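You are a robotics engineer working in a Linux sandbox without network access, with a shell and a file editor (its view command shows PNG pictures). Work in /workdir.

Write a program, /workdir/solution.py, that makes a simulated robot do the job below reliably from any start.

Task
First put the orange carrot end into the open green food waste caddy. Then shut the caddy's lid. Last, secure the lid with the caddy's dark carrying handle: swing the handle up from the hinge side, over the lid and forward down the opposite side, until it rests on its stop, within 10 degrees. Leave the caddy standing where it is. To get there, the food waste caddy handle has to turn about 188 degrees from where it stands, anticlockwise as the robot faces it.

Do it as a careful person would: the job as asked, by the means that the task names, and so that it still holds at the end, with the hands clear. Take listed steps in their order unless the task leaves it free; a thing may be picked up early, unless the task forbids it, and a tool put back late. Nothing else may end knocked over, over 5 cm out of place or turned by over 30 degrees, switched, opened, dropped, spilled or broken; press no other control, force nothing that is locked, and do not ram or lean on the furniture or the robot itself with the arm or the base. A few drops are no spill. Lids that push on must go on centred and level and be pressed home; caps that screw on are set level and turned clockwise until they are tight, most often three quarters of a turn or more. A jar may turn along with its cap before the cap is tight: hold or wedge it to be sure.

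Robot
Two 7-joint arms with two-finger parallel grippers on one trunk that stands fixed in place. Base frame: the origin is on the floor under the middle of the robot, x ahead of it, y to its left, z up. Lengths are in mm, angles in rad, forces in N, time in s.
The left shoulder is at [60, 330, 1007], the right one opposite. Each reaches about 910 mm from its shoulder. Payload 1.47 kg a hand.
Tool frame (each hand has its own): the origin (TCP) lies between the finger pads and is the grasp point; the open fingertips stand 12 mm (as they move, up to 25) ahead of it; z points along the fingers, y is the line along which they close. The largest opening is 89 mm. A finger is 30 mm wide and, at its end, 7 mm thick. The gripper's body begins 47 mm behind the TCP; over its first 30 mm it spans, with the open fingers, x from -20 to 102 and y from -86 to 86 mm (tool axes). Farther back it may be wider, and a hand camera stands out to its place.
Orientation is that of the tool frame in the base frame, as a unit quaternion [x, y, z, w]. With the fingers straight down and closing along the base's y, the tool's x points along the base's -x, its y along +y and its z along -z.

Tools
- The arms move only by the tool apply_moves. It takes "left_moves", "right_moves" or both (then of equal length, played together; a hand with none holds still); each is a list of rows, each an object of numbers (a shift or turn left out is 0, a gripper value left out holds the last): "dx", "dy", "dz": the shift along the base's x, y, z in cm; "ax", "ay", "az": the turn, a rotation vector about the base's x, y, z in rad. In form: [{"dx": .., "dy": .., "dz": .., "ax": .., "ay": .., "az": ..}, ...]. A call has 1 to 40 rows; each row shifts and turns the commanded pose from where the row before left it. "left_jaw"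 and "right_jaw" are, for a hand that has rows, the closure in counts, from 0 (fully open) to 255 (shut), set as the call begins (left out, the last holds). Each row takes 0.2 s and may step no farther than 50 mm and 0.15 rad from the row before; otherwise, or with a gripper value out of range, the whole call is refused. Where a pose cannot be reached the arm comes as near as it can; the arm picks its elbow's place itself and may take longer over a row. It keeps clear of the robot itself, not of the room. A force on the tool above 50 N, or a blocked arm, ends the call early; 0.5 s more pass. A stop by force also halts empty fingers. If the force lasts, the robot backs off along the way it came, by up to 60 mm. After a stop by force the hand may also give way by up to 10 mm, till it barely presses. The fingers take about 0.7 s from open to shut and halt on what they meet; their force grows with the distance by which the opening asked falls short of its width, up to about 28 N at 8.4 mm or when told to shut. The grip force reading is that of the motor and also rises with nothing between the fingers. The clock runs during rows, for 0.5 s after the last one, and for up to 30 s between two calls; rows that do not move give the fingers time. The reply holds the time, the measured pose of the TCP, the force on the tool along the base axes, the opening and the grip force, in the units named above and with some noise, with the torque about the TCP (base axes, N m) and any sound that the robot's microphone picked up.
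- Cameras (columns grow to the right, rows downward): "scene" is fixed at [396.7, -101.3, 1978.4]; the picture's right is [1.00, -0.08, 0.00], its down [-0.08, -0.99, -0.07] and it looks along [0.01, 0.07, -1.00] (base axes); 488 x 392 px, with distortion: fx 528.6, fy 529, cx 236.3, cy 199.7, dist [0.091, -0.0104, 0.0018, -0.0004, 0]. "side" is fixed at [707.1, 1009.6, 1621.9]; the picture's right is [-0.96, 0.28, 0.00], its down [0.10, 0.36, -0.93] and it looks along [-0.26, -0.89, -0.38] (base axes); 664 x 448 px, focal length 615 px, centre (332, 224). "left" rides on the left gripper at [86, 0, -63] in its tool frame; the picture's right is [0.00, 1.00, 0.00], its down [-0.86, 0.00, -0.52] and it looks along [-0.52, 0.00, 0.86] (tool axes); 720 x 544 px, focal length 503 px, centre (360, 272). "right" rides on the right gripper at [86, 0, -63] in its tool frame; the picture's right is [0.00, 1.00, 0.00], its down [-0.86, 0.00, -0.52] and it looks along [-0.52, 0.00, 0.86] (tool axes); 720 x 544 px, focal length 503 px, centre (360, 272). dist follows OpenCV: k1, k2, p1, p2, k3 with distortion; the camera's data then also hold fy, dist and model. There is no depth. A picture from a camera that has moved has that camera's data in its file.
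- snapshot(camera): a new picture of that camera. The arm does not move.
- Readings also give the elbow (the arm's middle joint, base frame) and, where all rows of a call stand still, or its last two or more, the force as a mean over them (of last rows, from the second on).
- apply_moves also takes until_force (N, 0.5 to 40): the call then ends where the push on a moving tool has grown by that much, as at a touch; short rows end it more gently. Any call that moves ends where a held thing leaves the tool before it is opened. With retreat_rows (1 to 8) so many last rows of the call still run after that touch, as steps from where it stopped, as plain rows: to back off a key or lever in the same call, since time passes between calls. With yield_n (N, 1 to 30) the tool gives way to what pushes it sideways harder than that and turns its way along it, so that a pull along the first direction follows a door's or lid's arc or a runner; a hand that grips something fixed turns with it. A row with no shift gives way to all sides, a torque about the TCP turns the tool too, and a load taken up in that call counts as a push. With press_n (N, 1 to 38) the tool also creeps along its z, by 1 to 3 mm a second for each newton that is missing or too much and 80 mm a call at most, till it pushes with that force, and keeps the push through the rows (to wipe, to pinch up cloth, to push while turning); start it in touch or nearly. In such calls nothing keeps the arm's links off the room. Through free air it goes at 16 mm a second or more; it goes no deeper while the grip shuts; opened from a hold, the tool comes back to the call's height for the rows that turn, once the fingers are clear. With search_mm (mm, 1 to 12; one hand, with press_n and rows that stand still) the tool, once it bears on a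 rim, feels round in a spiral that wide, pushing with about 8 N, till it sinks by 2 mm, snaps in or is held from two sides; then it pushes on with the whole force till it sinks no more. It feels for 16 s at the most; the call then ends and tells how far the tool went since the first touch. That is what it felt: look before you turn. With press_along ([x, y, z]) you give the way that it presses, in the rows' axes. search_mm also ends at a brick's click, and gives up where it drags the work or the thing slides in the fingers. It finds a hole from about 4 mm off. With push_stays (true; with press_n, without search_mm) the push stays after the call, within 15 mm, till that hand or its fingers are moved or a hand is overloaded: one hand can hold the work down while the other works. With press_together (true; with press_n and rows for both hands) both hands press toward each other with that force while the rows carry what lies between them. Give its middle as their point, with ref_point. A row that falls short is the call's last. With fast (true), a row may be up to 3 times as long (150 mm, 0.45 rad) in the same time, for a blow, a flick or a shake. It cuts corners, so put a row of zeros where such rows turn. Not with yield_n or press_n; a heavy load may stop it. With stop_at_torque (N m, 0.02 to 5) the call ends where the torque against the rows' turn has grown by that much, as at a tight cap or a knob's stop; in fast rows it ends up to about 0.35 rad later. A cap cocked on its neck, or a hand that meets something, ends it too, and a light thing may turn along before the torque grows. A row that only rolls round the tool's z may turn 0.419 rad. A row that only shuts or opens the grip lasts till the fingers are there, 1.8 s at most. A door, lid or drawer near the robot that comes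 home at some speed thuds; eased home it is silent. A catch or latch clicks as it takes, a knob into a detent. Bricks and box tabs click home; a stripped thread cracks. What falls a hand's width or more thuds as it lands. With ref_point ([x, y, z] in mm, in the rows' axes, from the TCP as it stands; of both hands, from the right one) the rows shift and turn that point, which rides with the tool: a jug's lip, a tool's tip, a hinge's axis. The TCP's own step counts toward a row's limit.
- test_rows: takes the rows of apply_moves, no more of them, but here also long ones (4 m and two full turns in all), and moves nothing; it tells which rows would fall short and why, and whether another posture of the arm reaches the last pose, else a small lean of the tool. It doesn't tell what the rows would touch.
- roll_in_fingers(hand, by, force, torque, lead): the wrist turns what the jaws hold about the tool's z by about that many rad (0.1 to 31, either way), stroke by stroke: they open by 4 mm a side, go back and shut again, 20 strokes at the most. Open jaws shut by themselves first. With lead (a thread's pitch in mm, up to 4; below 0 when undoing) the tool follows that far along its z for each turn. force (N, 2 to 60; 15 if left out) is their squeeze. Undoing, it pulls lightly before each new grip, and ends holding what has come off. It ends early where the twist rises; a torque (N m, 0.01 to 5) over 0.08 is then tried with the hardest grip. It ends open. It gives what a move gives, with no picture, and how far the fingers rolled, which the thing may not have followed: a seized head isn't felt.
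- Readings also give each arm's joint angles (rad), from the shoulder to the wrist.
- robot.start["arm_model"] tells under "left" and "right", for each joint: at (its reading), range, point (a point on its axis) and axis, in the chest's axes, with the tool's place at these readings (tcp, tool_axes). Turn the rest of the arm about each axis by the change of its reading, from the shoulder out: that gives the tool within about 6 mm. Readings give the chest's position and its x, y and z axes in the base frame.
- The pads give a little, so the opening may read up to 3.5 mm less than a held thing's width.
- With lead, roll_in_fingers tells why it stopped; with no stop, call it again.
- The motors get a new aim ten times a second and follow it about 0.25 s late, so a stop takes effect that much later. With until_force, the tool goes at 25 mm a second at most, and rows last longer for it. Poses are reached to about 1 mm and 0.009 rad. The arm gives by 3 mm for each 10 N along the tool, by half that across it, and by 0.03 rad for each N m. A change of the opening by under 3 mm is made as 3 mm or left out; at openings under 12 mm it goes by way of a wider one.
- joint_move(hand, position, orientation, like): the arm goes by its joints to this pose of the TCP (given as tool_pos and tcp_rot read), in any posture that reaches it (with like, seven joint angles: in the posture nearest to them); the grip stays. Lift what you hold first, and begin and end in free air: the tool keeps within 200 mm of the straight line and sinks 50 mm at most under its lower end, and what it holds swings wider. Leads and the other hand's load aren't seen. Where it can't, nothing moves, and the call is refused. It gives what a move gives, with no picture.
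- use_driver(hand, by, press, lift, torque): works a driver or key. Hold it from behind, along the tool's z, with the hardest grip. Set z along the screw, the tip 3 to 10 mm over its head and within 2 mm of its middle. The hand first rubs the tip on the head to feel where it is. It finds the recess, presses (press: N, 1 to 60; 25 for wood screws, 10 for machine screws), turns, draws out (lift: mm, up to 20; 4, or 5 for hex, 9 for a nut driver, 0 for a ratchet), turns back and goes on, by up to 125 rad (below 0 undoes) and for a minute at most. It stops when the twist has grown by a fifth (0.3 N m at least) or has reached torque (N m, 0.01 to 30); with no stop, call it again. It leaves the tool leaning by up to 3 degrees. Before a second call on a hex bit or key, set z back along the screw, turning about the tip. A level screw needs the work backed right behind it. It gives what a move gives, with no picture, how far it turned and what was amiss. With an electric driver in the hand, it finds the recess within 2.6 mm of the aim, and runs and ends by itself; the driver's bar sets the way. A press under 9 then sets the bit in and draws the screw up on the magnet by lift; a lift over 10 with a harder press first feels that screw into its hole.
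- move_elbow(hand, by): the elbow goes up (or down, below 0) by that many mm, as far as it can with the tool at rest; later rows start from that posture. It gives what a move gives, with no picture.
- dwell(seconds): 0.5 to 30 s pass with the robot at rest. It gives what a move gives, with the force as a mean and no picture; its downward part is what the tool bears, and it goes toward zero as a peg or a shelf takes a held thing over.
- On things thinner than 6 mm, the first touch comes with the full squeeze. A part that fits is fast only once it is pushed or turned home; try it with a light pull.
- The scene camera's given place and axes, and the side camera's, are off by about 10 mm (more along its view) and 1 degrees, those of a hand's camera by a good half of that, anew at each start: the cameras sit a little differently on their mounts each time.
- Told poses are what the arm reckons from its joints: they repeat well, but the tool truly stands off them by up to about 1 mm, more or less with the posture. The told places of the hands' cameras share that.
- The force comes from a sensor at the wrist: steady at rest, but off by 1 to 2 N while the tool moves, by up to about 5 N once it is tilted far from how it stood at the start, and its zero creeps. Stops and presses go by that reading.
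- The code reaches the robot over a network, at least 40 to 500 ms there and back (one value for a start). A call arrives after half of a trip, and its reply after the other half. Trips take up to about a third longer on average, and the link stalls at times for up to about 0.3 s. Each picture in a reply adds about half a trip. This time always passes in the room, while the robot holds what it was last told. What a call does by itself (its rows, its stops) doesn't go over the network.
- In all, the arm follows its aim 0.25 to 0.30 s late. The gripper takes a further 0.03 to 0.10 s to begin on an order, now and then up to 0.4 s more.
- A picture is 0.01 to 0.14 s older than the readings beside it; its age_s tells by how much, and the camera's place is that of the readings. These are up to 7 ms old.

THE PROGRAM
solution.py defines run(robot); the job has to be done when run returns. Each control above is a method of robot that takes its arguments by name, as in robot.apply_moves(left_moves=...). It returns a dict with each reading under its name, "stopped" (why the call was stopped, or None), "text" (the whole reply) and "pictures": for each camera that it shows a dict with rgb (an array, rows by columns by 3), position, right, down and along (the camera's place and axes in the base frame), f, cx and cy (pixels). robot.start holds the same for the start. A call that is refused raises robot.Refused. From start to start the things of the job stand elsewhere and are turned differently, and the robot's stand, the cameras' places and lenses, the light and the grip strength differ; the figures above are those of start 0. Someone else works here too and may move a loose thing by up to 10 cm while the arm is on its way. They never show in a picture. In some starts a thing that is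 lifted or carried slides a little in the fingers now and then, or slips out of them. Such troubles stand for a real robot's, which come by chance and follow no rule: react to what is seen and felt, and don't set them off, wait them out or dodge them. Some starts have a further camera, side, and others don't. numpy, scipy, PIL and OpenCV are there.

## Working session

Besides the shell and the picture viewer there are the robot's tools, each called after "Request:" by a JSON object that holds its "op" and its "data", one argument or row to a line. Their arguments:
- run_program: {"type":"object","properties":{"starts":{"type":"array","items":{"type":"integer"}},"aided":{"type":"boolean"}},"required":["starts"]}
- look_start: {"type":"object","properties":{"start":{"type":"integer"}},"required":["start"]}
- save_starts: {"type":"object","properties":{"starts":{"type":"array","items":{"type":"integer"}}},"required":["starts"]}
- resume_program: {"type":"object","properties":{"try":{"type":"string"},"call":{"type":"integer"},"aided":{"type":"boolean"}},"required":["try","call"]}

Start 0 reads:
clock: 0.0
left_tool_pos: [327.1, 330.2, 1229.7]
left_tcp_rot: [0.0, 1.0, 0.0, 0.0]
left_ft_force: [0.0, 0.0, 0.0]
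left_moment: [0.0, 0.0, 0.0]
left_grip_width: 88.8
left_finger_force: 0.0
left_joint angles: [0.866, -0.644, -0.433, 1.738, -0.279, 1.986, -2.745]
left_elbow: [-13.0, 448.9, 1270.0]
right_tool_pos: [326.9, -329.6, 1229.3]
right_tcp_rot: [-0.002, 1.0, -0.001, 0.0]
right_ft_force: [0.0, 0.0, 0.0]
right_moment: [0.0, 0.0, 0.0]
right_grip_width: 88.8
right_finger_force: 0.1
right_joint angles: [1.005, -0.684, -0.482, 1.733, -0.33, 2.014, -2.669]
right_elbow: [0.9, -469.1, 1263.0]
chest position: [0.0, 0.0, 1006.7]
chest axes: [[1.0, 0.0, 0.0], [0.0, 1.0, 0.0], [0.0, 0.0, 1.0]]
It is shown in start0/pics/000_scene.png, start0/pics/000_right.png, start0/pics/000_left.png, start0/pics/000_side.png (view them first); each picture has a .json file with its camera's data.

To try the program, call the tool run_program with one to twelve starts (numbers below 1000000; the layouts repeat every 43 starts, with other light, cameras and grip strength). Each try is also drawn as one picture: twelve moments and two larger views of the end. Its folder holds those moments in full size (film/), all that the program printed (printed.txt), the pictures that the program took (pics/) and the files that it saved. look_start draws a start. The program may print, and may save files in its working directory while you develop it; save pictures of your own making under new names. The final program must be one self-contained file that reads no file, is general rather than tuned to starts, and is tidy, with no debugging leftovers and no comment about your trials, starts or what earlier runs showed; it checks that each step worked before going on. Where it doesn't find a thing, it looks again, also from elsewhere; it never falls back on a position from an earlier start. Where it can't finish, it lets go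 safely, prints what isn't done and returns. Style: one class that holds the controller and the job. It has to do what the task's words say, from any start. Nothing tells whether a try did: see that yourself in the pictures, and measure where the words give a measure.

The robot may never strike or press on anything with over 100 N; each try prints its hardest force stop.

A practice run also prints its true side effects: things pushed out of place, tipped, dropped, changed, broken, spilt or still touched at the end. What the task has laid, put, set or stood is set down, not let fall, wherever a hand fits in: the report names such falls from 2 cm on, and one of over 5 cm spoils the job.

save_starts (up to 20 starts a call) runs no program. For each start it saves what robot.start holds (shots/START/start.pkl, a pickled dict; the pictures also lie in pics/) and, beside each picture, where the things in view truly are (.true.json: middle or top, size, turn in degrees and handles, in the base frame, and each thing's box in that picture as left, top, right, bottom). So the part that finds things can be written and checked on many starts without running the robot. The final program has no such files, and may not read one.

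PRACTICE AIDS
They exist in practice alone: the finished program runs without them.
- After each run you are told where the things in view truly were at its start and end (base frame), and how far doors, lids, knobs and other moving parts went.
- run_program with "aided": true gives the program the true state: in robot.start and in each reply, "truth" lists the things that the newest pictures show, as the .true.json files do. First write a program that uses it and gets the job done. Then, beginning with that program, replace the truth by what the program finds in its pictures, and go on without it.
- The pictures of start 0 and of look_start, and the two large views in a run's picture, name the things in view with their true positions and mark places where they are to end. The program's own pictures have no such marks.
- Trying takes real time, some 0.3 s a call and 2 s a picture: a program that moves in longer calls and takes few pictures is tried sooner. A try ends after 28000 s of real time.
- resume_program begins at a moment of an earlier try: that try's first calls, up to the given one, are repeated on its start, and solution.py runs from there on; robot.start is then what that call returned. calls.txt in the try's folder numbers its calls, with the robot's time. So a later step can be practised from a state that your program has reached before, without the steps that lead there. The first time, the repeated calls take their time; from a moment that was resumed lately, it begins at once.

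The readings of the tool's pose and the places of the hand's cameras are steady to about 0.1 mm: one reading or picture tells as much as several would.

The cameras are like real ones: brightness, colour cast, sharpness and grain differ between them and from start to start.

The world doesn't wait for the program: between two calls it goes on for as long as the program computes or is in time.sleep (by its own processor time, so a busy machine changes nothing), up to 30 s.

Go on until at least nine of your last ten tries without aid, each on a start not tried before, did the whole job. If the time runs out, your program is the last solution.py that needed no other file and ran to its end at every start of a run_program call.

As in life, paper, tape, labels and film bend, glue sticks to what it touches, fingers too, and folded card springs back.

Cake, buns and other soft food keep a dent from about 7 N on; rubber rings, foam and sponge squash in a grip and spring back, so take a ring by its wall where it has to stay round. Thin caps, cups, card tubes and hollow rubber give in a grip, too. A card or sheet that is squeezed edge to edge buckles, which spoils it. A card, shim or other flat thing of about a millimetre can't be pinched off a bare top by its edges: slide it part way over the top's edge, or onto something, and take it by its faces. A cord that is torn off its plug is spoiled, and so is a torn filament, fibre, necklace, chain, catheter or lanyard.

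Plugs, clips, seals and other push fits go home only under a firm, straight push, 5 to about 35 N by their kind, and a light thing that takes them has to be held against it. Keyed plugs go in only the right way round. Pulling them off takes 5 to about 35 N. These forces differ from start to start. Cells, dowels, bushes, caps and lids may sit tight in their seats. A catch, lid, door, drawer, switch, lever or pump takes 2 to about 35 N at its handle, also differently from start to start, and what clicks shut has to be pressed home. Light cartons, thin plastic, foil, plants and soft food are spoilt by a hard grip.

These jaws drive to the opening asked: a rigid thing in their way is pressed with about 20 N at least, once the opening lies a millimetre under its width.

```bash
cd /workdir; ls -laR . | head -50; for f in start0/pics/*.json; do echo $f; cat $f; echo; done; nproc; python3 --version
```

```text
.:
total 16
drwxr-xr-x  4 agent agent 4096 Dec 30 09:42 .
drwxr-xr-x 22 root  root  4096 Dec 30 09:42 ..
drwxr-xr-x  2 agent agent 4096 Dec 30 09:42 pics
drwxr-xr-x  3 agent agent 4096 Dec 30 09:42 start0

./pics:
total 8
drwxr-xr-x 2 agent agent 4096 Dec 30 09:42 .
drwxr-xr-x 4 agent agent 4096 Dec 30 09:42 ..

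./start0:
total 12
drwxr-xr-x 3 agent agent 4096 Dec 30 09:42 .
drwxr-xr-x 4 agent agent 4096 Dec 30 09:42 ..
drwxr-xr-x 2 agent agent 4096 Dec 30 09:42 pics

./start0/pics:
total 1736
drwxr-xr-x 2 agent agent   4096 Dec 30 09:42 .
drwxr-xr-x 3 agent agent   4096 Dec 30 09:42 ..
-rw-r--r-- 1 agent agent    194 Jan  1  1970 000_left.json
-rw-r--r-- 1 agent agent 556382 Jan  1  1970 000_left.png
-rw-r--r-- 1 agent agent    196 Jan  1  1970 000_right.json
-rw-r--r-- 1 agent agent 476580 Jan  1  1970 000_right.png
-rw-r--r-- 1 agent agent    275 Jan  1  1970 000_scene.json
-rw-r--r-- 1 agent agent 272279 Jan  1  1970 000_scene.png
-rw-r--r-- 1 agent agent    186 Jan  1  1970 000_side.json
-rw-r--r-- 1 agent agent 441680 Jan  1  1970 000_side.png
start0/pics/000_left.json
{"position": [241.1, 330.7, 1293.0], "right": [0.0001, 1.0, -0.0009], "down": [0.8568, 0.0005, 0.5155], "along": [0.5155, -0.0007, -0.8568], "f": 503.1, "cx": 360.0, "cy": 272.0, "age_s": 0.039}
start0/pics/000_right.json
{"position": [241.1, -329.5, 1292.1], "right": [-0.0028, 1.0, -0.0025], "down": [0.8573, 0.0037, 0.5148], "along": [0.5149, -0.0007, -0.8573], "f": 503.1, "cx": 360.0, "cy": 272.0, "age_s": 0.045}
start0/pics/000_scene.json
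{"position": [396.7, -101.3, 1978.4], "right": [0.9971, -0.0765, 0.0], "down": [-0.0763, -0.9946, -0.0703], "along": [0.0054, 0.0701, -0.9975], "f": 528.6, "cx": 236.3, "cy": 199.7, "fy": 529.0, "dist": [0.091, -0.0104, 0.0018, -0.0004, 0], "model": "radial", "age_s": 0.022}
start0/pics/000_side.json
{"position": [707.1, 1009.6, 1621.9], "right": [-0.96, 0.28, 0.0], "down": [0.105, 0.36, -0.927], "along": [-0.2595, -0.89, -0.375], "f": 615.4, "cx": 332.0, "cy": 224.0, "age_s": 0.043}
2
Python 3.13.15
```

View /workdir/start0/pics/000_scene.png

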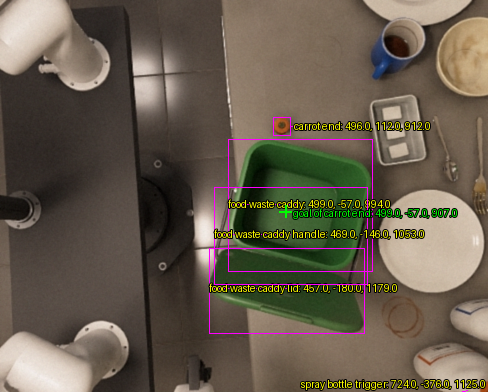

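View /workdir/start0/pics/000_right.png

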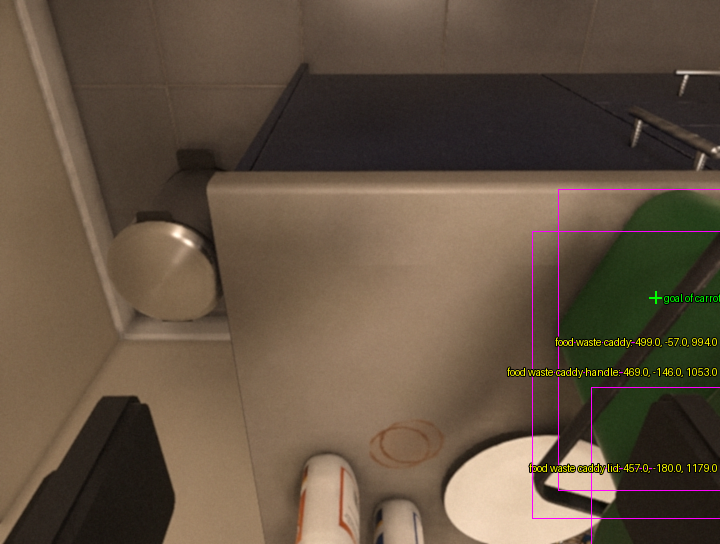

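View /workdir/start0/pics/000_left.png

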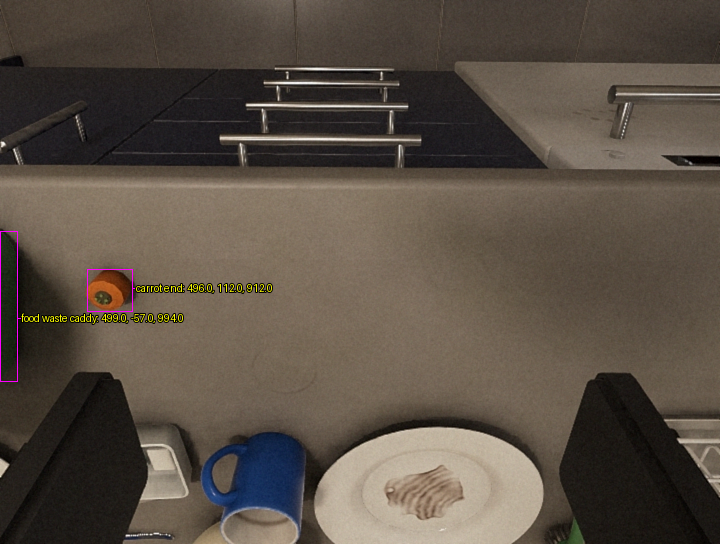

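View /workdir/start0/pics/000_side.png

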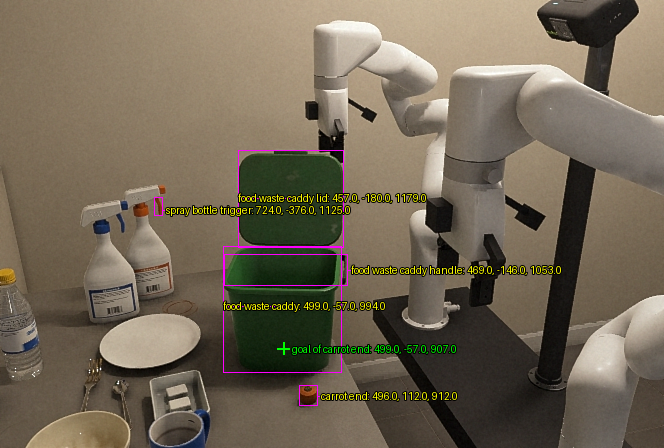

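Request:
{"op": "save_starts", "data": {
  "starts": [0,1,2,3,4,5,6,7,8,9,10,11,12,13,14,15,16,17,18,19]
}}

```text
shots/0: start.pkl, pics/000_scene.true.json, pics/000_right.true.json, pics/000_left.true.json, pics/000_side.true.json
shots/1: start.pkl, pics/000_scene.true.json, pics/000_right.true.json, pics/000_left.true.json, pics/000_side.true.json
shots/2: start.pkl, pics/000_scene.true.json, pics/000_right.true.json, pics/000_left.true.json, pics/000_side.true.json
shots/3: start.pkl, pics/000_scene.true.json, pics/000_right.true.json, pics/000_left.true.json, pics/000_side.true.json
shots/4: start.pkl, pics/000_scene.true.json, pics/000_right.true.json, pics/000_left.true.json, pics/000_side.true.json
shots/5: start.pkl, pics/000_scene.true.json, pics/000_right.true.json, pics/000_left.true.json, pics/000_side.true.json
shots/6: start.pkl, pics/000_scene.true.json, pics/000_right.true.json, pics/000_left.true.json, pics/000_side.true.json
shots/7: start.pkl, pics/000_scene.true.json, pics/000_right.true.json, pics/000_left.true.json, pics/000_side.true.json
shots/8: start.pkl, pics/000_scene.true.json, pics/000_right.true.json, pics/000_left.true.json, pics/000_side.true.json
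shots/9: start.pkl, pics/000_scene.true.json, pics/000_right.true.json, pics/000_left.true.json, pics/000_side.true.json
shots/10: start.pkl, pics/000_scene.true.json, pics/000_right.true.json, pics/000_left.true.json, pics/000_side.true.json
shots/11: start.pkl, pics/000_scene.true.json, pics/000_right.true.json, pics/000_left.true.json, pics/000_side.true.json
shots/12: start.pkl, pics/000_scene.true.json, pics/000_right.true.json, pics/000_left.true.json, pics/000_side.true.json
shots/13: start.pkl, pics/000_scene.true.json, pics/000_right.true.json, pics/000_left.true.json, pics/000_side.true.json
shots/14: start.pkl, pics/000_scene.true.json, pics/000_right.true.json, pics/000_left.true.json, pics/000_side.true.json
shots/15: start.pkl, pics/000_scene.true.json, pics/000_right.true.json, pics/000_left.true.json, pics/000_side.true.json
shots/16: start.pkl, pics/000_scene.true.json, pics/000_right.true.json, pics/000_left.true.json, pics/000_side.true.json
shots/17: start.pkl, pics/000_scene.true.json, pics/000_right.true.json, pics/000_left.true.json, pics/000_side.true.json
shots/18: start.pkl, pics/000_scene.true.json, pics/000_right.true.json, pics/000_left.true.json, pics/000_side.true.json
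shots/19: start.pkl, pics/000_scene.true.json, pics/000_right.true.json, pics/000_left.true.json, pics/000_side.true.json
```

```bash
cd /workdir; ls shots/0 shots/0/pics; cat shots/0/pics/000_scene.true.json; echo; cat shots/0/pics/000_side.true.json; echo; python3 -c "
import pickle,numpy as np
d=pickle.load(open('shots/0/start.pkl','rb'))
for k,v in d.items():
    if k=='pictures':
        for c,p in v.items(): print(c,{a:(b.shape if hasattr(b,'shape') and a=='rgb' else b) for a,b in p.items()})
    else: print(k,':',v)
"
```

```text
shots/0:
pics
start.pkl

shots/0/pics:
000_left.json
000_left.png
000_left.true.json
000_right.json
000_right.png
000_right.true.json
000_scene.json
000_scene.png
000_scene.true.json
000_side.json
000_side.png
000_side.true.json
{"time_s": 0.0, "things": [{"name": "carrot end", "centre": [496.0, 112.0, 912.0], "size": [33.0, 33.0, 24.0], "yaw": -164.0, "tilt": 0, "foot_top_z": [900.0, 924.0], "box": [273, 117, 290, 135]}, {"name": "food waste caddy", "centre": [499.0, -57.0, 994.0], "size": [216.0, 190.0, 188.0], "yaw": 161.0, "tilt": 0, "foot_top_z": [900.0, 1088.0], "box": [228, 139, 372, 271]}, {"name": "food waste caddy lid", "centre": [457.0, -180.0, 1179.0], "handles": [[448.0, -208.0, 1275.0]], "moves": "turns", "axis": [0.95, -0.32, 0.0], "pivot": [468.0, -147.0, 1089.0], "now": 108.0, "shut_open": [0.0, 108.0], "box": [209, 248, 364, 333]}, {"name": "food waste caddy handle", "centre": [469.0, -146.0, 1053.0], "handles": [[458.0, -177.0, 1051.0]], "moves": "turns", "axis": [-0.95, 0.32, 0.0], "pivot": [499.0, -57.0, 1060.0], "now": -94.0, "shut_open": [-94.0, 94.0], "box": [214, 187, 367, 284]}, {"name": "spray bottle trigger", "centre": [724.0, -376.0, 1125.0], "handles": [[717.0, -378.0, 1120.0]], "moves": "turns", "axis": [0.17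, -0.98, 0.0], "pivot": [728.0, -376.0, 1148.0], "now": -0.0, "shut_open": [0.0, 20.0], "box": [460, 392, 475, 405]}]}
{"time_s": 0.0, "things": [{"name": "carrot end", "centre": [496.0, 112.0, 912.0], "size": [33.0, 33.0, 24.0], "yaw": -164.0, "tilt": 0, "foot_top_z": [900.0, 924.0], "box": [299, 385, 317, 405]}, {"name": "food waste caddy", "centre": [499.0, -57.0, 994.0], "size": [216.0, 190.0, 188.0], "yaw": 161.0, "tilt": 0, "foot_top_z": [900.0, 1088.0], "box": [223, 246, 341, 372]}, {"name": "food waste caddy lid", "centre": [457.0, -180.0, 1179.0], "handles": [[448.0, -208.0, 1275.0]], "moves": "turns", "axis": [0.95, -0.32, 0.0], "pivot": [468.0, -147.0, 1089.0], "now": 108.0, "shut_open": [0.0, 108.0], "box": [238, 150, 343, 247]}, {"name": "food waste caddy handle", "centre": [469.0, -146.0, 1053.0], "handles": [[458.0, -177.0, 1051.0]], "moves": "turns", "axis": [-0.95, 0.32, 0.0], "pivot": [499.0, -57.0, 1060.0], "now": -94.0, "shut_open": [-94.0, 94.0], "box": [224, 254, 347, 285]}, {"name": "spray bottle trigger", "centre": [724.0, -376.0, 1125.0], "handles": [[717.0, -378.0, 1120.0]], "moves": "turns", "axis": [0.17, -0.98, 0.0], "pivot": [728.0, -376.0, 1148.0], "now": -0.0, "shut_open": [0.0, 20.0], "box": [154, 197, 162, 215]}]}
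stopped : None
text : clock: 0.0
left_tool_pos: [327.1, 330.2, 1229.7]
left_tcp_rot: [0.0, 1.0, 0.0, 0.0]
left_ft_force: [0.0, 0.0, 0.0]
left_moment: [0.0, 0.0, 0.0]
left_grip_width: 88.8
left_finger_force: 0.0
left_joint angles: [0.866, -0.644, -0.433, 1.738, -0.279, 1.986, -2.745]
left_elbow: [-13.0, 448.9, 1270.0]
right_tool_pos: [326.9, -329.6, 1229.3]
right_tcp_rot: [-0.002, 1.0, -0.001, 0.0]
right_ft_force: [0.0, 0.0, 0.0]
right_moment: [0.0, 0.0, 0.0]
right_grip_width: 88.8
right_finger_force: 0.1
right_joint angles: [1.005, -0.684, -0.482, 1.733, -0.33, 2.014, -2.669]
right_elbow: [0.9, -469.1, 1263.0]
chest position: [0.0, 0.0, 1006.7]
chest axes: [[1.0, 0.0, 0.0], [0.0, 1.0, 0.0], [0.0, 0.0, 1.0]]
clock : 0.0
left_tool_pos : [327.1, 330.2, 1229.7]
left_tcp_rot : [0.0, 1.0, 0.0, 0.0]
left_ft_force : [0.0, 0.0, 0.0]
left_moment : [0.0, 0.0, 0.0]
left_grip_width : 88.8
left_finger_force : 0.0
left_joint angles : [0.866, -0.644, -0.433, 1.738, -0.279, 1.986, -2.745]
left_elbow : [-13.0, 448.9, 1270.0]
right_tool_pos : [326.9, -329.6, 1229.3]
right_tcp_rot : [-0.002, 1.0, -0.001, 0.0]
right_ft_force : [0.0, 0.0, 0.0]
right_moment : [0.0, 0.0, 0.0]
right_grip_width : 88.8
right_finger_force : 0.1
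right_joint angles : [1.005, -0.684, -0.482, 1.733, -0.33, 2.014, -2.669]
right_elbow : [0.9, -469.1, 1263.0]
chest position : [0.0, 0.0, 1006.7]
chest axes : [[1.0, 0.0, 0.0], [0.0, 1.0, 0.0], [0.0, 0.0, 1.0]]
scene {'position': array([ 396.7, -101.3, 1978.4]), 'right': array([ 0.9971, -0.0765,  0.    ]), 'down': array([-0.0763, -0.9946, -0.0703]), 'along': array([ 0.0054,  0.0701, -0.9975]), 'f': 528.6, 'cx': 236.3, 'cy': 199.7, 'fy': 529.0, 'dist': array([ 0.091 , -0.0104,  0.0018, -0.0004,  0.    ]), 'model': 'radial', 'age_s': 0.022, 'rgb': (392, 488, 3)}
right {'position': array([ 241.1, -329.5, 1292.1]), 'right': array([-0.0028,  1.    , -0.0025]), 'down': array([0.8573, 0.0037, 0.5148]), 'along': array([ 5.149e-01, -7.000e-04, -8.573e-01]), 'f': 503.1, 'cx': 360.0, 'cy': 272.0, 'age_s': 0.045, 'rgb': (544, 720, 3)}
left {'position': array([ 241.1,  330.7, 1293. ]), 'right': array([ 1.e-04,  1.e+00, -9.e-04]), 'down': array([8.568e-01, 5.000e-04, 5.155e-01]), 'along': array([ 5.155e-01, -7.000e-04, -8.568e-01]), 'f': 503.1, 'cx': 360.0, 'cy': 272.0, 'age_s': 0.039, 'rgb': (544, 720, 3)}
side {'position': array([ 707.1, 1009.6, 1621.9]), 'right': array([-0.96,  0.28,  0.  ]), 'down': array([ 0.105,  0.36 , -0.927]), 'along': array([-0.2595, -0.89  , -0.375 ]), 'f': 615.4, 'cx': 332.0, 'cy': 224.0, 'age_s': 0.043, 'rgb': (448, 664, 3)}
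arm_model : {'left': {'at': [0.86499, -0.64368, -0.43249, 1.7387, -0.2789, 1.98636, -2.7454], 'range': [[-3.05433, 3.05433], [-2.02458, 2.05949], [-3.05433, 3.05433], [-0.05236, 3.15905], [-3.05433, 3.05433], [-1.65806, 3.10669], [-3.05433, 3.05433]], 'point': [[60.0, 330.0, 0.0], [60.0, 330.0, 0.0], [-54.1, 463.8, 234.4], [-12.6, 449.1, 263.0], [257.0, 359.4, 469.4], [257.0, 359.4, 469.4], [327.1, 330.1, 372.4]], 'axis': [[0.0, 0.0, -1.0], [0.7611, 0.6486, 0.0], [0.3893, -0.4568, -0.7999], [0.4736, 0.8441, -0.2516], [-0.844, 0.3532, -0.4036], [0.386, 0.9225, 0.0003], [0.0, -0.0003, 1.0]], 'slides': [False, False, False, False, False, False, False], 'tcp': [327.1, 330.1, 222.6], 'tool_axes': [[-1.0, 0.0001, 0.0], [0.0001, 1.0, 0.0003], [0.0, 0.0003, -1.0]]}, 'right': {'at': [1.00514, -0.68452, -0.48101, 1.73364, -0.33074, 2.01394, -2.66931], 'range': [[-3.05433, 3.05433], [-2.02458, 2.05949], [-3.05433, 3.05433], [-0.05236, 3.15905], [-3.05433, 3.05433], [-1.65806, 3.10669], [-3.05433, 3.05433]], 'point': [[60.0, -330.0, 0.0], [60.0, -330.0, 0.0], [-39.3, -486.4, 227.0], [0.5, -469.0, 256.4], [259.4, -363.9, 469.2], [259.4, -363.9, 469.2], [326.9, -329.2, 372.1]], 'axis': [[0.0, 0.0, 1.0], [-0.8443, 0.5359, 0.0], [-0.3389, -0.5338, 0.7747], [-0.5563, 0.7777, 0.2926], [0.8036, 0.414, 0.4276], [-0.4576, 0.8892, -0.001], [-0.0008, -0.0015, -1.0]], 'slides': [False, False, False, False, False, False, False], 'tcp': [326.8, -329.5, 222.3], 'tool_axes': [[-1.0, -0.0029, 0.0008], [-0.0029, 1.0, -0.0015], [-0.0008, -0.0015, -1.0]]}}
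```

Request:
{"op": "save_starts", "data": {
  "starts": [20,21,22,23,24,25,26,27,28,29]
}}

```text
shots/20: start.pkl, pics/000_scene.true.json, pics/000_right.true.json, pics/000_left.true.json, pics/000_side.true.json
shots/21: start.pkl, pics/000_scene.true.json, pics/000_right.true.json, pics/000_left.true.json, pics/000_side.true.json
shots/22: start.pkl, pics/000_scene.true.json, pics/000_right.true.json, pics/000_left.true.json, pics/000_side.true.json
shots/23: start.pkl, pics/000_scene.true.json, pics/000_right.true.json, pics/000_left.true.json, pics/000_side.true.json
shots/24: start.pkl, pics/000_scene.true.json, pics/000_right.true.json, pics/000_left.true.json, pics/000_side.true.json
shots/25: start.pkl, pics/000_scene.true.json, pics/000_right.true.json, pics/000_left.true.json, pics/000_side.true.json
shots/26: start.pkl, pics/000_scene.true.json, pics/000_right.true.json, pics/000_left.true.json, pics/000_side.true.json
shots/27: start.pkl, pics/000_scene.true.json, pics/000_right.true.json, pics/000_left.true.json, pics/000_side.true.json
shots/28: start.pkl, pics/000_scene.true.json, pics/000_right.true.json, pics/000_left.true.json, pics/000_side.true.json
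shots/29: start.pkl, pics/000_scene.true.json, pics/000_right.true.json, pics/000_left.true.json, pics/000_side.true.json
```

```bash
cd /workdir; cat > summ.py <<'E'
import json,glob,pickle,os,numpy as np
for s in sorted(int(x) for x in os.listdir('shots')):
    T={}
    for f in glob.glob(f'shots/{s}/pics/*.true.json'):
        for t in json.load(open(f))['things']: T[t['name']]=t
    d=pickle.load(open(f'shots/{s}/start.pkl','rb'))
    c=T.get('carrot end');b=T['food waste caddy'];l=T['food waste caddy lid'];h=T['food waste caddy handle']
    print(s,list(d['pictures']),'chest',d['chest position'],'L',d['left_tool_pos'])
    print('   carrot',c and (c['centre'],c['size'],c['tilt']),'caddy',b['centre'],b['size'],b['yaw'],b['foot_top_z'])
    print('   lid',l['pivot'],l['axis'],l['now'],l['shut_open'],l['handles'],'H',h['pivot'],h['now'],h['shut_open'],h['handles'],[k for k in T if 'caddy' not in k and 'carrot' not in k])
E
python3 summ.py
```

```text
0 ['scene', 'right', 'left', 'side'] chest [0.0, 0.0, 1006.7] L [327.1, 330.2, 1229.7]
   carrot ([496.0, 112.0, 912.0], [33.0, 33.0, 24.0], 0) caddy [499.0, -57.0, 994.0] [216.0, 190.0, 188.0] 161.0 [900.0, 1088.0]
   lid [468.0, -147.0, 1089.0] [0.95, -0.32, 0.0] 108.0 [0.0, 108.0] [[448.0, -208.0, 1275.0]] H [499.0, -57.0, 1060.0] -94.0 [-94.0, 94.0] [[458.0, -177.0, 1051.0]] ['spray bottle trigger']
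1 ['scene', 'right', 'left', 'side'] chest [-0.2, -0.0, 1006.9] L [327.1, 330.3, 1229.5]
   carrot ([604.0, 198.0, 912.0], [33.0, 33.0, 24.0], 0) caddy [460.0, -58.0, 994.0] [216.0, 190.0, 188.0] -107.0 [900.0, 1088.0]
   lid [551.0, -86.0, 1089.0] [0.29, 0.96, 0.0] 108.0 [0.0, 108.0] [[612.0, -104.0, 1275.0]] H [460.0, -58.0, 1060.0] -94.0 [-94.0, 94.0] [[581.0, -95.0, 1051.0]] ['spray bottle trigger', 'limescale spray trigger', 'spray bottle', 'limescale spray']
2 ['scene', 'right', 'left', 'side'] chest [-0.1, -0.0, 1007.1] L [327.3, 330.8, 1229.0]
   carrot ([774.0, 325.0, 912.0], [33.0, 33.0, 24.0], 0) caddy [523.0, 36.0, 994.0] [216.0, 190.0, 188.0] 22.0 [900.0, 1088.0]
   lid [487.0, 124.0, 1089.0] [-0.93, -0.38, 0.0] 108.0 [0.0, 108.0] [[462.0, 184.0, 1275.0]] H [523.0, 36.0, 1060.0] -94.0 [-94.0, 94.0] [[474.0, 153.0, 1051.0]] ['spray bottle trigger', 'limescale spray trigger', 'spray bottle', 'limescale spray']
3 ['scene', 'right', 'left', 'side'] chest [0.1, 0.1, 1007.2] L [327.0, 330.2, 1229.9]
   carrot ([800.0, 366.0, 912.0], [33.0, 33.0, 24.0], 0) caddy [548.0, 36.0, 994.0] [216.0, 190.0, 188.0] -57.0 [900.0, 1088.0]
   lid [628.0, 88.0, 1089.0] [-0.55, 0.84, 0.0] 108.0 [0.0, 108.0] [[681.0, 123.0, 1275.0]] H [548.0, 36.0, 1060.0] -94.0 [-94.0, 94.0] [[654.0, 105.0, 1051.0]] ['spray bottle trigger', 'limescale spray trigger', 'spray bottle', 'limescale spray']
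4 ['scene', 'right', 'left', 'side'] chest [0.0, -0.1, 1006.9] L [327.2, 330.3, 1229.2]
   carrot ([713.0, 317.0, 912.0], [33.0, 33.0, 24.0], 0) caddy [439.0, -102.0, 994.0] [216.0, 190.0, 188.0] -150.0 [900.0, 1088.0]
   lid [487.0, -184.0, 1089.0] [0.87, 0.5, 0.0] 108.0 [0.0, 108.0] [[519.0, -240.0, 1275.0]] H [439.0, -102.0, 1060.0] -94.0 [-94.0, 94.0] [[502.0, -212.0, 1051.0]] ['spray bottle trigger', 'limescale spray trigger', 'spray bottle', 'limescale spray']
5 ['scene', 'right', 'left', 'side'] chest [-0.1, -0.0, 1007.1] L [252.2, 198.7, 1385.5]
   carrot ([862.0, 295.0, 912.0], [33.0, 33.0, 24.0], 0) caddy [585.0, 83.0, 994.0] [216.0, 190.0, 188.0] -96.0 [900.0, 1088.0]
   lid [679.0, 72.0, 1089.0] [0.11, 0.99, 0.0] 108.0 [0.0, 108.0] [[743.0, 65.0, 1275.0]] H [585.0, 83.0, 1060.0] -94.0 [-94.0, 94.0] [[711.0, 69.0, 1051.0]] ['spray bottle trigger', 'limescale spray trigger', 'spray bottle', 'limescale spray']
6 ['scene', 'right', 'left', 'side'] chest [-0.0, -0.0, 1006.9] L [327.2, 330.9, 1229.7]
   carrot ([911.0, 315.0, 912.0], [33.0, 33.0, 24.0], 0) caddy [684.0, 113.0, 994.0] [216.0, 190.0, 188.0] 121.0 [900.0, 1088.0]
   lid [603.0, 64.0, 1089.0] [0.52, -0.86, 0.0] 108.0 [0.0, 108.0] [[548.0, 31.0, 1275.0]] H [684.0, 113.0, 1060.0] -94.0 [-94.0, 94.0] [[576.0, 48.0, 1051.0]] ['spray bottle trigger', 'limescale spray trigger', 'spray bottle', 'limescale spray']
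7 ['scene', 'right', 'left', 'side'] chest [0.3, -0.0, 1007.0] L [327.1, 329.8, 1229.2]
   carrot ([792.0, 317.0, 912.0], [33.0, 33.0, 24.0], 0) caddy [614.0, -4.0, 994.0] [216.0, 190.0, 188.0] 55.0 [900.0, 1088.0]
   lid [536.0, 51.0, 1089.0] [-0.58, -0.82, 0.0] 108.0 [0.0, 108.0] [[484.0, 88.0, 1275.0]] H [614.0, -4.0, 1060.0] -94.0 [-94.0, 94.0] [[510.0, 69.0, 1051.0]] ['spray bottle trigger', 'limescale spray trigger', 'spray bottle', 'limescale spray']
8 ['scene', 'right', 'left', 'side'] chest [-0.1, 0.0, 1007.0] L [433.6, 329.5, 1230.2]
   carrot ([538.0, 153.0, 912.0], [33.0, 33.0, 24.0], 0) caddy [585.0, -109.0, 994.0] [216.0, 190.0, 188.0] -87.0 [900.0, 1088.0]
   lid [680.0, -104.0, 1089.0] [-0.05, 1.0, 0.0] 108.0 [0.0, 108.0] [[744.0, -101.0, 1275.0]] H [585.0, -109.0, 1060.0] -94.0 [-94.0, 94.0] [[712.0, -103.0, 1051.0]] []
9 ['scene', 'right', 'left', 'side'] chest [0.0, 0.1, 1006.8] L [326.8, 330.1, 1229.8]
   carrot ([701.0, 193.0, 912.0], [33.0, 33.0, 24.0], 0) caddy [467.0, -38.0, 994.0] [216.0, 190.0, 188.0] -38.0 [900.0, 1088.0]
   lid [525.0, 37.0, 1089.0] [-0.79, 0.62, 0.0] 108.0 [0.0, 108.0] [[565.0, 87.0, 1275.0]] H [467.0, -38.0, 1060.0] -94.0 [-94.0, 94.0] [[545.0, 62.0, 1051.0]] ['spray bottle trigger', 'limescale spray trigger', 'spray bottle', 'limescale spray']
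10 ['scene', 'right', 'left', 'side'] chest [-0.1, 0.2, 1007.0] L [433.7, 329.8, 1229.7]
   carrot ([695.0, 305.0, 912.0], [33.0, 33.0, 24.0], 0) caddy [447.0, -112.0, 994.0] [216.0, 190.0, 188.0] -134.0 [900.0, 1088.0]
   lid [515.0, -178.0, 1089.0] [0.7, 0.71, 0.0] 108.0 [0.0, 108.0] [[561.0, -223.0, 1275.0]] H [447.0, -112.0, 1060.0] -94.0 [-94.0, 94.0] [[537.0, -200.0, 1051.0]] ['spray bottle trigger', 'limescale spray trigger', 'spray bottle', 'limescale spray']
11 ['scene', 'right', 'left', 'side'] chest [0.1, -0.0, 1006.9] L [327.0, 329.9, 1229.0]
   carrot ([643.0, 115.0, 912.0], [33.0, 33.0, 24.0], 0) caddy [438.0, -37.0, 994.0] [216.0, 190.0, 188.0] -143.0 [900.0, 1088.0]
   lid [495.0, -113.0, 1089.0] [0.8, 0.6, 0.0] 108.0 [0.0, 108.0] [[534.0, -164.0, 1275.0]] H [438.0, -37.0, 1060.0] -94.0 [-94.0, 94.0] [[514.0, -138.0, 1051.0]] ['spray bottle trigger', 'limescale spray trigger', 'spray bottle', 'limescale spray']
12 ['scene', 'right', 'left', 'side'] chest [0.0, -0.1, 1007.1] L [327.0, 330.3, 1229.8]
   carrot ([646.0, 270.0, 912.0], [33.0, 33.0, 24.0], 0) caddy [513.0, 11.0, 994.0] [216.0, 190.0, 188.0] 161.0 [900.0, 1088.0]
   lid [482.0, -78.0, 1089.0] [0.94, -0.33, 0.0] 108.0 [0.0, 108.0] [[461.0, -139.0, 1275.0]] H [513.0, 11.0, 1060.0] -94.0 [-94.0, 94.0] [[472.0, -108.0, 1051.0]] ['spray bottle trigger', 'limescale spray trigger', 'spray bottle', 'limescale spray']
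13 ['scene', 'right', 'left', 'side'] chest [0.1, -0.0, 1006.9] L [327.0, 329.9, 1230.1]
   carrot ([685.0, 207.0, 912.0], [33.0, 33.0, 24.0], 0) caddy [588.0, 54.0, 994.0] [216.0, 190.0, 188.0] -41.0 [900.0, 1088.0]
   lid [651.0, 126.0, 1089.0] [-0.75, 0.66, 0.0] 108.0 [0.0, 108.0] [[693.0, 174.0, 1275.0]] H [588.0, 54.0, 1060.0] -94.0 [-94.0, 94.0] [[672.0, 149.0, 1051.0]] ['spray bottle trigger', 'limescale spray trigger', 'spray bottle', 'limescale spray']
14 ['scene', 'right', 'left', 'side'] chest [-0.0, 0.1, 1006.9] L [327.1, 330.2, 1230.1]
   carrot ([760.0, 380.0, 912.0], [33.0, 33.0, 24.0], 0) caddy [537.0, 32.0, 994.0] [216.0, 190.0, 188.0] 50.0 [900.0, 1088.0]
   lid [464.0, 93.0, 1089.0] [-0.64, -0.77, 0.0] 108.0 [0.0, 108.0] [[415.0, 134.0, 1275.0]] H [537.0, 32.0, 1060.0] -94.0 [-94.0, 94.0] [[440.0, 113.0, 1051.0]] ['spray bottle trigger', 'limescale spray trigger', 'spray bottle', 'limescale spray']
15 ['scene', 'right', 'left', 'side'] chest [-0.0, 0.0, 1006.9] L [434.0, 330.3, 1229.9]
   carrot ([741.0, 110.0, 912.0], [33.0, 33.0, 24.0], 0) caddy [627.0, -71.0, 994.0] [216.0, 190.0, 188.0] 93.0 [900.0, 1088.0]
   lid [532.0, -76.0, 1089.0] [0.05, -1.0, 0.0] 108.0 [0.0, 108.0] [[468.0, -79.0, 1275.0]] H [627.0, -71.0, 1060.0] -94.0 [-94.0, 94.0] [[500.0, -78.0, 1051.0]] []
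16 ['scene', 'right', 'left', 'side'] chest [-0.1, -0.0, 1007.0] L [326.9, 329.5, 1229.8]
   carrot ([744.0, 113.0, 912.0], [33.0, 33.0, 24.0], 0) caddy [576.0, 71.0, 994.0] [216.0, 190.0, 188.0] 144.0 [900.0, 1088.0]
   lid [520.0, -6.0, 1089.0] [0.81, -0.59, 0.0] 108.0 [0.0, 108.0] [[482.0, -58.0, 1275.0]] H [576.0, 71.0, 1060.0] -94.0 [-94.0, 94.0] [[501.0, -32.0, 1051.0]] ['spray bottle trigger', 'limescale spray trigger', 'spray bottle', 'limescale spray']
17 ['scene', 'right', 'left', 'side'] chest [-0.1, 0.1, 1007.0] L [327.3, 330.1, 1229.2]
   carrot ([537.0, 216.0, 912.0], [33.0, 33.0, 24.0], 0) caddy [611.0, -122.0, 994.0] [216.0, 190.0, 188.0] 129.0 [900.0, 1088.0]
   lid [538.0, -183.0, 1089.0] [0.64, -0.77, 0.0] 108.0 [0.0, 108.0] [[488.0, -223.0, 1275.0]] H [611.0, -122.0, 1060.0] -94.0 [-94.0, 94.0] [[513.0, -203.0, 1051.0]] []
18 ['scene', 'right', 'left', 'side'] chest [0.1, -0.0, 1006.9] L [327.3, 330.0, 1229.0]
   carrot ([466.0, 217.0, 912.0], [33.0, 33.0, 24.0], 0) caddy [548.0, -227.0, 994.0] [216.0, 190.0, 188.0] -101.0 [900.0, 1088.0]
   lid [641.0, -245.0, 1089.0] [0.19, 0.98, 0.0] 108.0 [0.0, 108.0] [[705.0, -257.0, 1275.0]] H [548.0, -227.0, 1060.0] -94.0 [-94.0, 94.0] [[672.0, -251.0, 1051.0]] []
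19 ['scene', 'right', 'left', 'side'] chest [0.2, 0.0, 1006.8] L [326.9, 329.6, 1229.4]
   carrot ([585.0, 163.0, 912.0], [33.0, 33.0, 24.0], 0) caddy [624.0, -182.0, 994.0] [216.0, 190.0, 188.0] 94.0 [900.0, 1088.0]
   lid [529.0, -189.0, 1089.0] [0.07, -1.0, 0.0] 108.0 [0.0, 108.0] [[465.0, -194.0, 1275.0]] H [624.0, -182.0, 1060.0] -94.0 [-94.0, 94.0] [[498.0, -192.0, 1051.0]] []
20 ['scene', 'right', 'left', 'side'] chest [-0.1, -0.1, 1007.1] L [433.4, 329.8, 1229.6]
   carrot ([636.0, 233.0, 912.0], [33.0, 33.0, 24.0], 0) caddy [710.0, -124.0, 994.0] [216.0, 190.0, 188.0] 129.0 [900.0, 1088.0]
   lid [636.0, -184.0, 1089.0] [0.63, -0.77, 0.0] 108.0 [0.0, 108.0] [[587.0, -225.0, 1275.0]] H [710.0, -124.0, 1060.0] -94.0 [-94.0, 94.0] [[612.0, -204.0, 1051.0]] []
21 ['scene', 'right', 'left', 'side'] chest [-0.0, 0.2, 1007.1] L [327.1, 330.2, 1229.2]
   carrot ([658.0, 214.0, 912.0], [33.0, 33.0, 24.0], 0) caddy [452.0, -59.0, 994.0] [216.0, 190.0, 188.0] -167.0 [900.0, 1088.0]
   lid [473.0, -151.0, 1089.0] [0.98, 0.22, 0.0] 108.0 [0.0, 108.0] [[487.0, -214.0, 1275.0]] H [452.0, -59.0, 1060.0] -94.0 [-94.0, 94.0] [[480.0, -182.0, 1051.0]] ['spray bottle trigger', 'spray bottle', 'limescale spray trigger', 'limescale spray']
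22 ['scene', 'right', 'left', 'side'] chest [-0.1, 0.2, 1006.8] L [433.9, 330.9, 1229.0]
   carrot ([706.0, 116.0, 912.0], [33.0, 33.0, 24.0], 0) caddy [612.0, -51.0, 994.0] [216.0, 190.0, 188.0] -109.0 [900.0, 1088.0]
   lid [702.0, -81.0, 1089.0] [0.32, 0.95, 0.0] 108.0 [0.0, 108.0] [[763.0, -102.0, 1275.0]] H [612.0, -51.0, 1060.0] -94.0 [-94.0, 94.0] [[732.0, -92.0, 1051.0]] []
23 ['scene', 'right', 'left', 'side'] chest [0.1, 0.0, 1007.1] L [434.3, 329.7, 1229.9]
   carrot ([604.0, 209.0, 912.0], [33.0, 33.0, 24.0], 0) caddy [631.0, -192.0, 994.0] [216.0, 190.0, 188.0] 104.0 [900.0, 1088.0]
   lid [539.0, -215.0, 1089.0] [0.24, -0.97, 0.0] 108.0 [0.0, 108.0] [[476.0, -231.0, 1275.0]] H [631.0, -192.0, 1060.0] -94.0 [-94.0, 94.0] [[508.0, -223.0, 1051.0]] []
24 ['scene', 'right', 'left', 'side'] chest [0.0, -0.0, 1006.9] L [327.2, 329.9, 1229.1]
   carrot ([643.0, 195.0, 912.0], [33.0, 33.0, 24.0], 0) caddy [549.0, -64.0, 994.0] [216.0, 190.0, 188.0] -144.0 [900.0, 1088.0]
   lid [605.0, -141.0, 1089.0] [0.81, 0.58, 0.0] 108.0 [0.0, 108.0] [[642.0, -194.0, 1275.0]] H [549.0, -64.0, 1060.0] -94.0 [-94.0, 94.0] [[623.0, -167.0, 1051.0]] ['spray bottle trigger', 'limescale spray trigger', 'spray bottle', 'limescale spray']
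25 ['scene', 'right', 'left', 'side'] chest [0.0, 0.1, 1007.1] L [327.0, 330.5, 1229.6]
   carrot ([713.0, 264.0, 912.0], [33.0, 33.0, 24.0], 0) caddy [501.0, 23.0, 994.0] [216.0, 190.0, 188.0] -50.0 [900.0, 1088.0]
   lid [574.0, 85.0, 1089.0] [-0.65, 0.76, 0.0] 108.0 [0.0, 108.0] [[623.0, 126.0, 1275.0]] H [501.0, 23.0, 1060.0] -94.0 [-94.0, 94.0] [[598.0, 105.0, 1051.0]] ['spray bottle trigger', 'limescale spray trigger', 'spray bottle', 'limescale spray']
26 ['scene', 'right', 'left', 'side'] chest [-0.0, -0.2, 1006.9] L [433.9, 330.5, 1228.9]
   carrot ([844.0, 371.0, 912.0], [33.0, 33.0, 24.0], 0) caddy [583.0, 2.0, 994.0] [216.0, 190.0, 188.0] -47.0 [900.0, 1088.0]
   lid [653.0, 67.0, 1089.0] [-0.68, 0.73, 0.0] 108.0 [0.0, 108.0] [[700.0, 111.0, 1275.0]] H [583.0, 2.0, 1060.0] -94.0 [-94.0, 94.0] [[676.0, 88.0, 1051.0]] ['spray bottle trigger', 'spray bottle', 'limescale spray']
27 ['scene', 'right', 'left', 'side'] chest [-0.1, 0.2, 1007.1] L [327.2, 330.0, 1230.1]
   carrot ([881.0, 328.0, 912.0], [33.0, 33.0, 24.0], 0) caddy [585.0, 8.0, 994.0] [216.0, 190.0, 188.0] 54.0 [900.0, 1088.0]
   lid [508.0, 64.0, 1089.0] [-0.59, -0.81, 0.0] 108.0 [0.0, 108.0] [[456.0, 102.0, 1275.0]] H [585.0, 8.0, 1060.0] -94.0 [-94.0, 94.0] [[482.0, 82.0, 1051.0]] ['spray bottle trigger', 'limescale spray trigger', 'spray bottle', 'limescale spray']
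28 ['scene', 'right', 'left', 'side'] chest [0.1, -0.1, 1007.1] L [327.4, 330.1, 1229.7]
   carrot ([533.0, 305.0, 912.0], [33.0, 33.0, 24.0], 0) caddy [613.0, -73.0, 994.0] [216.0, 190.0, 188.0] 152.0 [900.0, 1088.0]
   lid [569.0, -157.0, 1089.0] [0.89, -0.46, 0.0] 108.0 [0.0, 108.0] [[539.0, -214.0, 1275.0]] H [613.0, -73.0, 1060.0] -94.0 [-94.0, 94.0] [[554.0, -185.0, 1051.0]] []
29 ['scene', 'right', 'left', 'side'] chest [-0.1, 0.1, 1007.0] L [327.0, 329.6, 1229.5]
   carrot ([718.0, 216.0, 912.0], [33.0, 33.0, 24.0], 0) caddy [565.0, 73.0, 994.0] [216.0, 190.0, 188.0] 172.0 [900.0, 1088.0]
   lid [552.0, -21.0, 1089.0] [0.99, -0.14, 0.0] 108.0 [0.0, 108.0] [[543.0, -85.0, 1275.0]] H [565.0, 73.0, 1060.0] -94.0 [-94.0, 94.0] [[548.0, -53.0, 1051.0]] ['spray bottle trigger', 'limescale spray trigger', 'spray bottle', 'limescale spray']
```

```bash
cd /workdir; mkdir -p view; cat > mont.py <<'E'
import sys,cv2,numpy as np
def mont(files,cols,w,out,labels=None):
    ims=[]
    for i,f in enumerate(files):
        im=cv2.imread(f) if isinstance(f,str) else f
        if im is None: im=np.zeros((100,100,3),np.uint8)
        h=int(im.shape[0]*w/im.shape[1]); im=cv2.resize(im,(w,h),interpolation=cv2.INTER_AREA if w<im.shape[1] else cv2.INTER_CUBIC)
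        if labels: cv2.putText(im,str(labels[i]),(5,18),0,0.6,(0,255,255),2)
        ims.append(im)
    H=max(i.shape[0] for i in ims)
    ims=[np.pad(i,((0,H-i.shape[0]),(0,0),(0,0))) for i in ims]
    while len(ims)%cols: ims.append(np.zeros_like(ims[0]))
    cv2.imwrite(out,np.vstack([np.hstack(ims[i:i+cols]) for i in range(0,len(ims),cols)]))
if __name__=='__main__':
    mont(sys.argv[4:],int(sys.argv[2]),int(sys.argv[3]),sys.argv[1],[f[-22:] for f in sys.argv[4:]])
E
python3 -c "
from mont import mont
mont([f'shots/{s}/pics/000_scene.png' for s in range(15)],4,488,'view/sc0.png',list(range(15)))
mont([f'shots/{s}/pics/000_scene.png' for s in range(15,30)],4,488,'view/sc1.png',list(range(15,30)))
mont([f'shots/{s}/pics/000_side.png' for s in range(12)],3,664,'view/sd0.png',list(range(12)))
"
```

```text
(no output)
```

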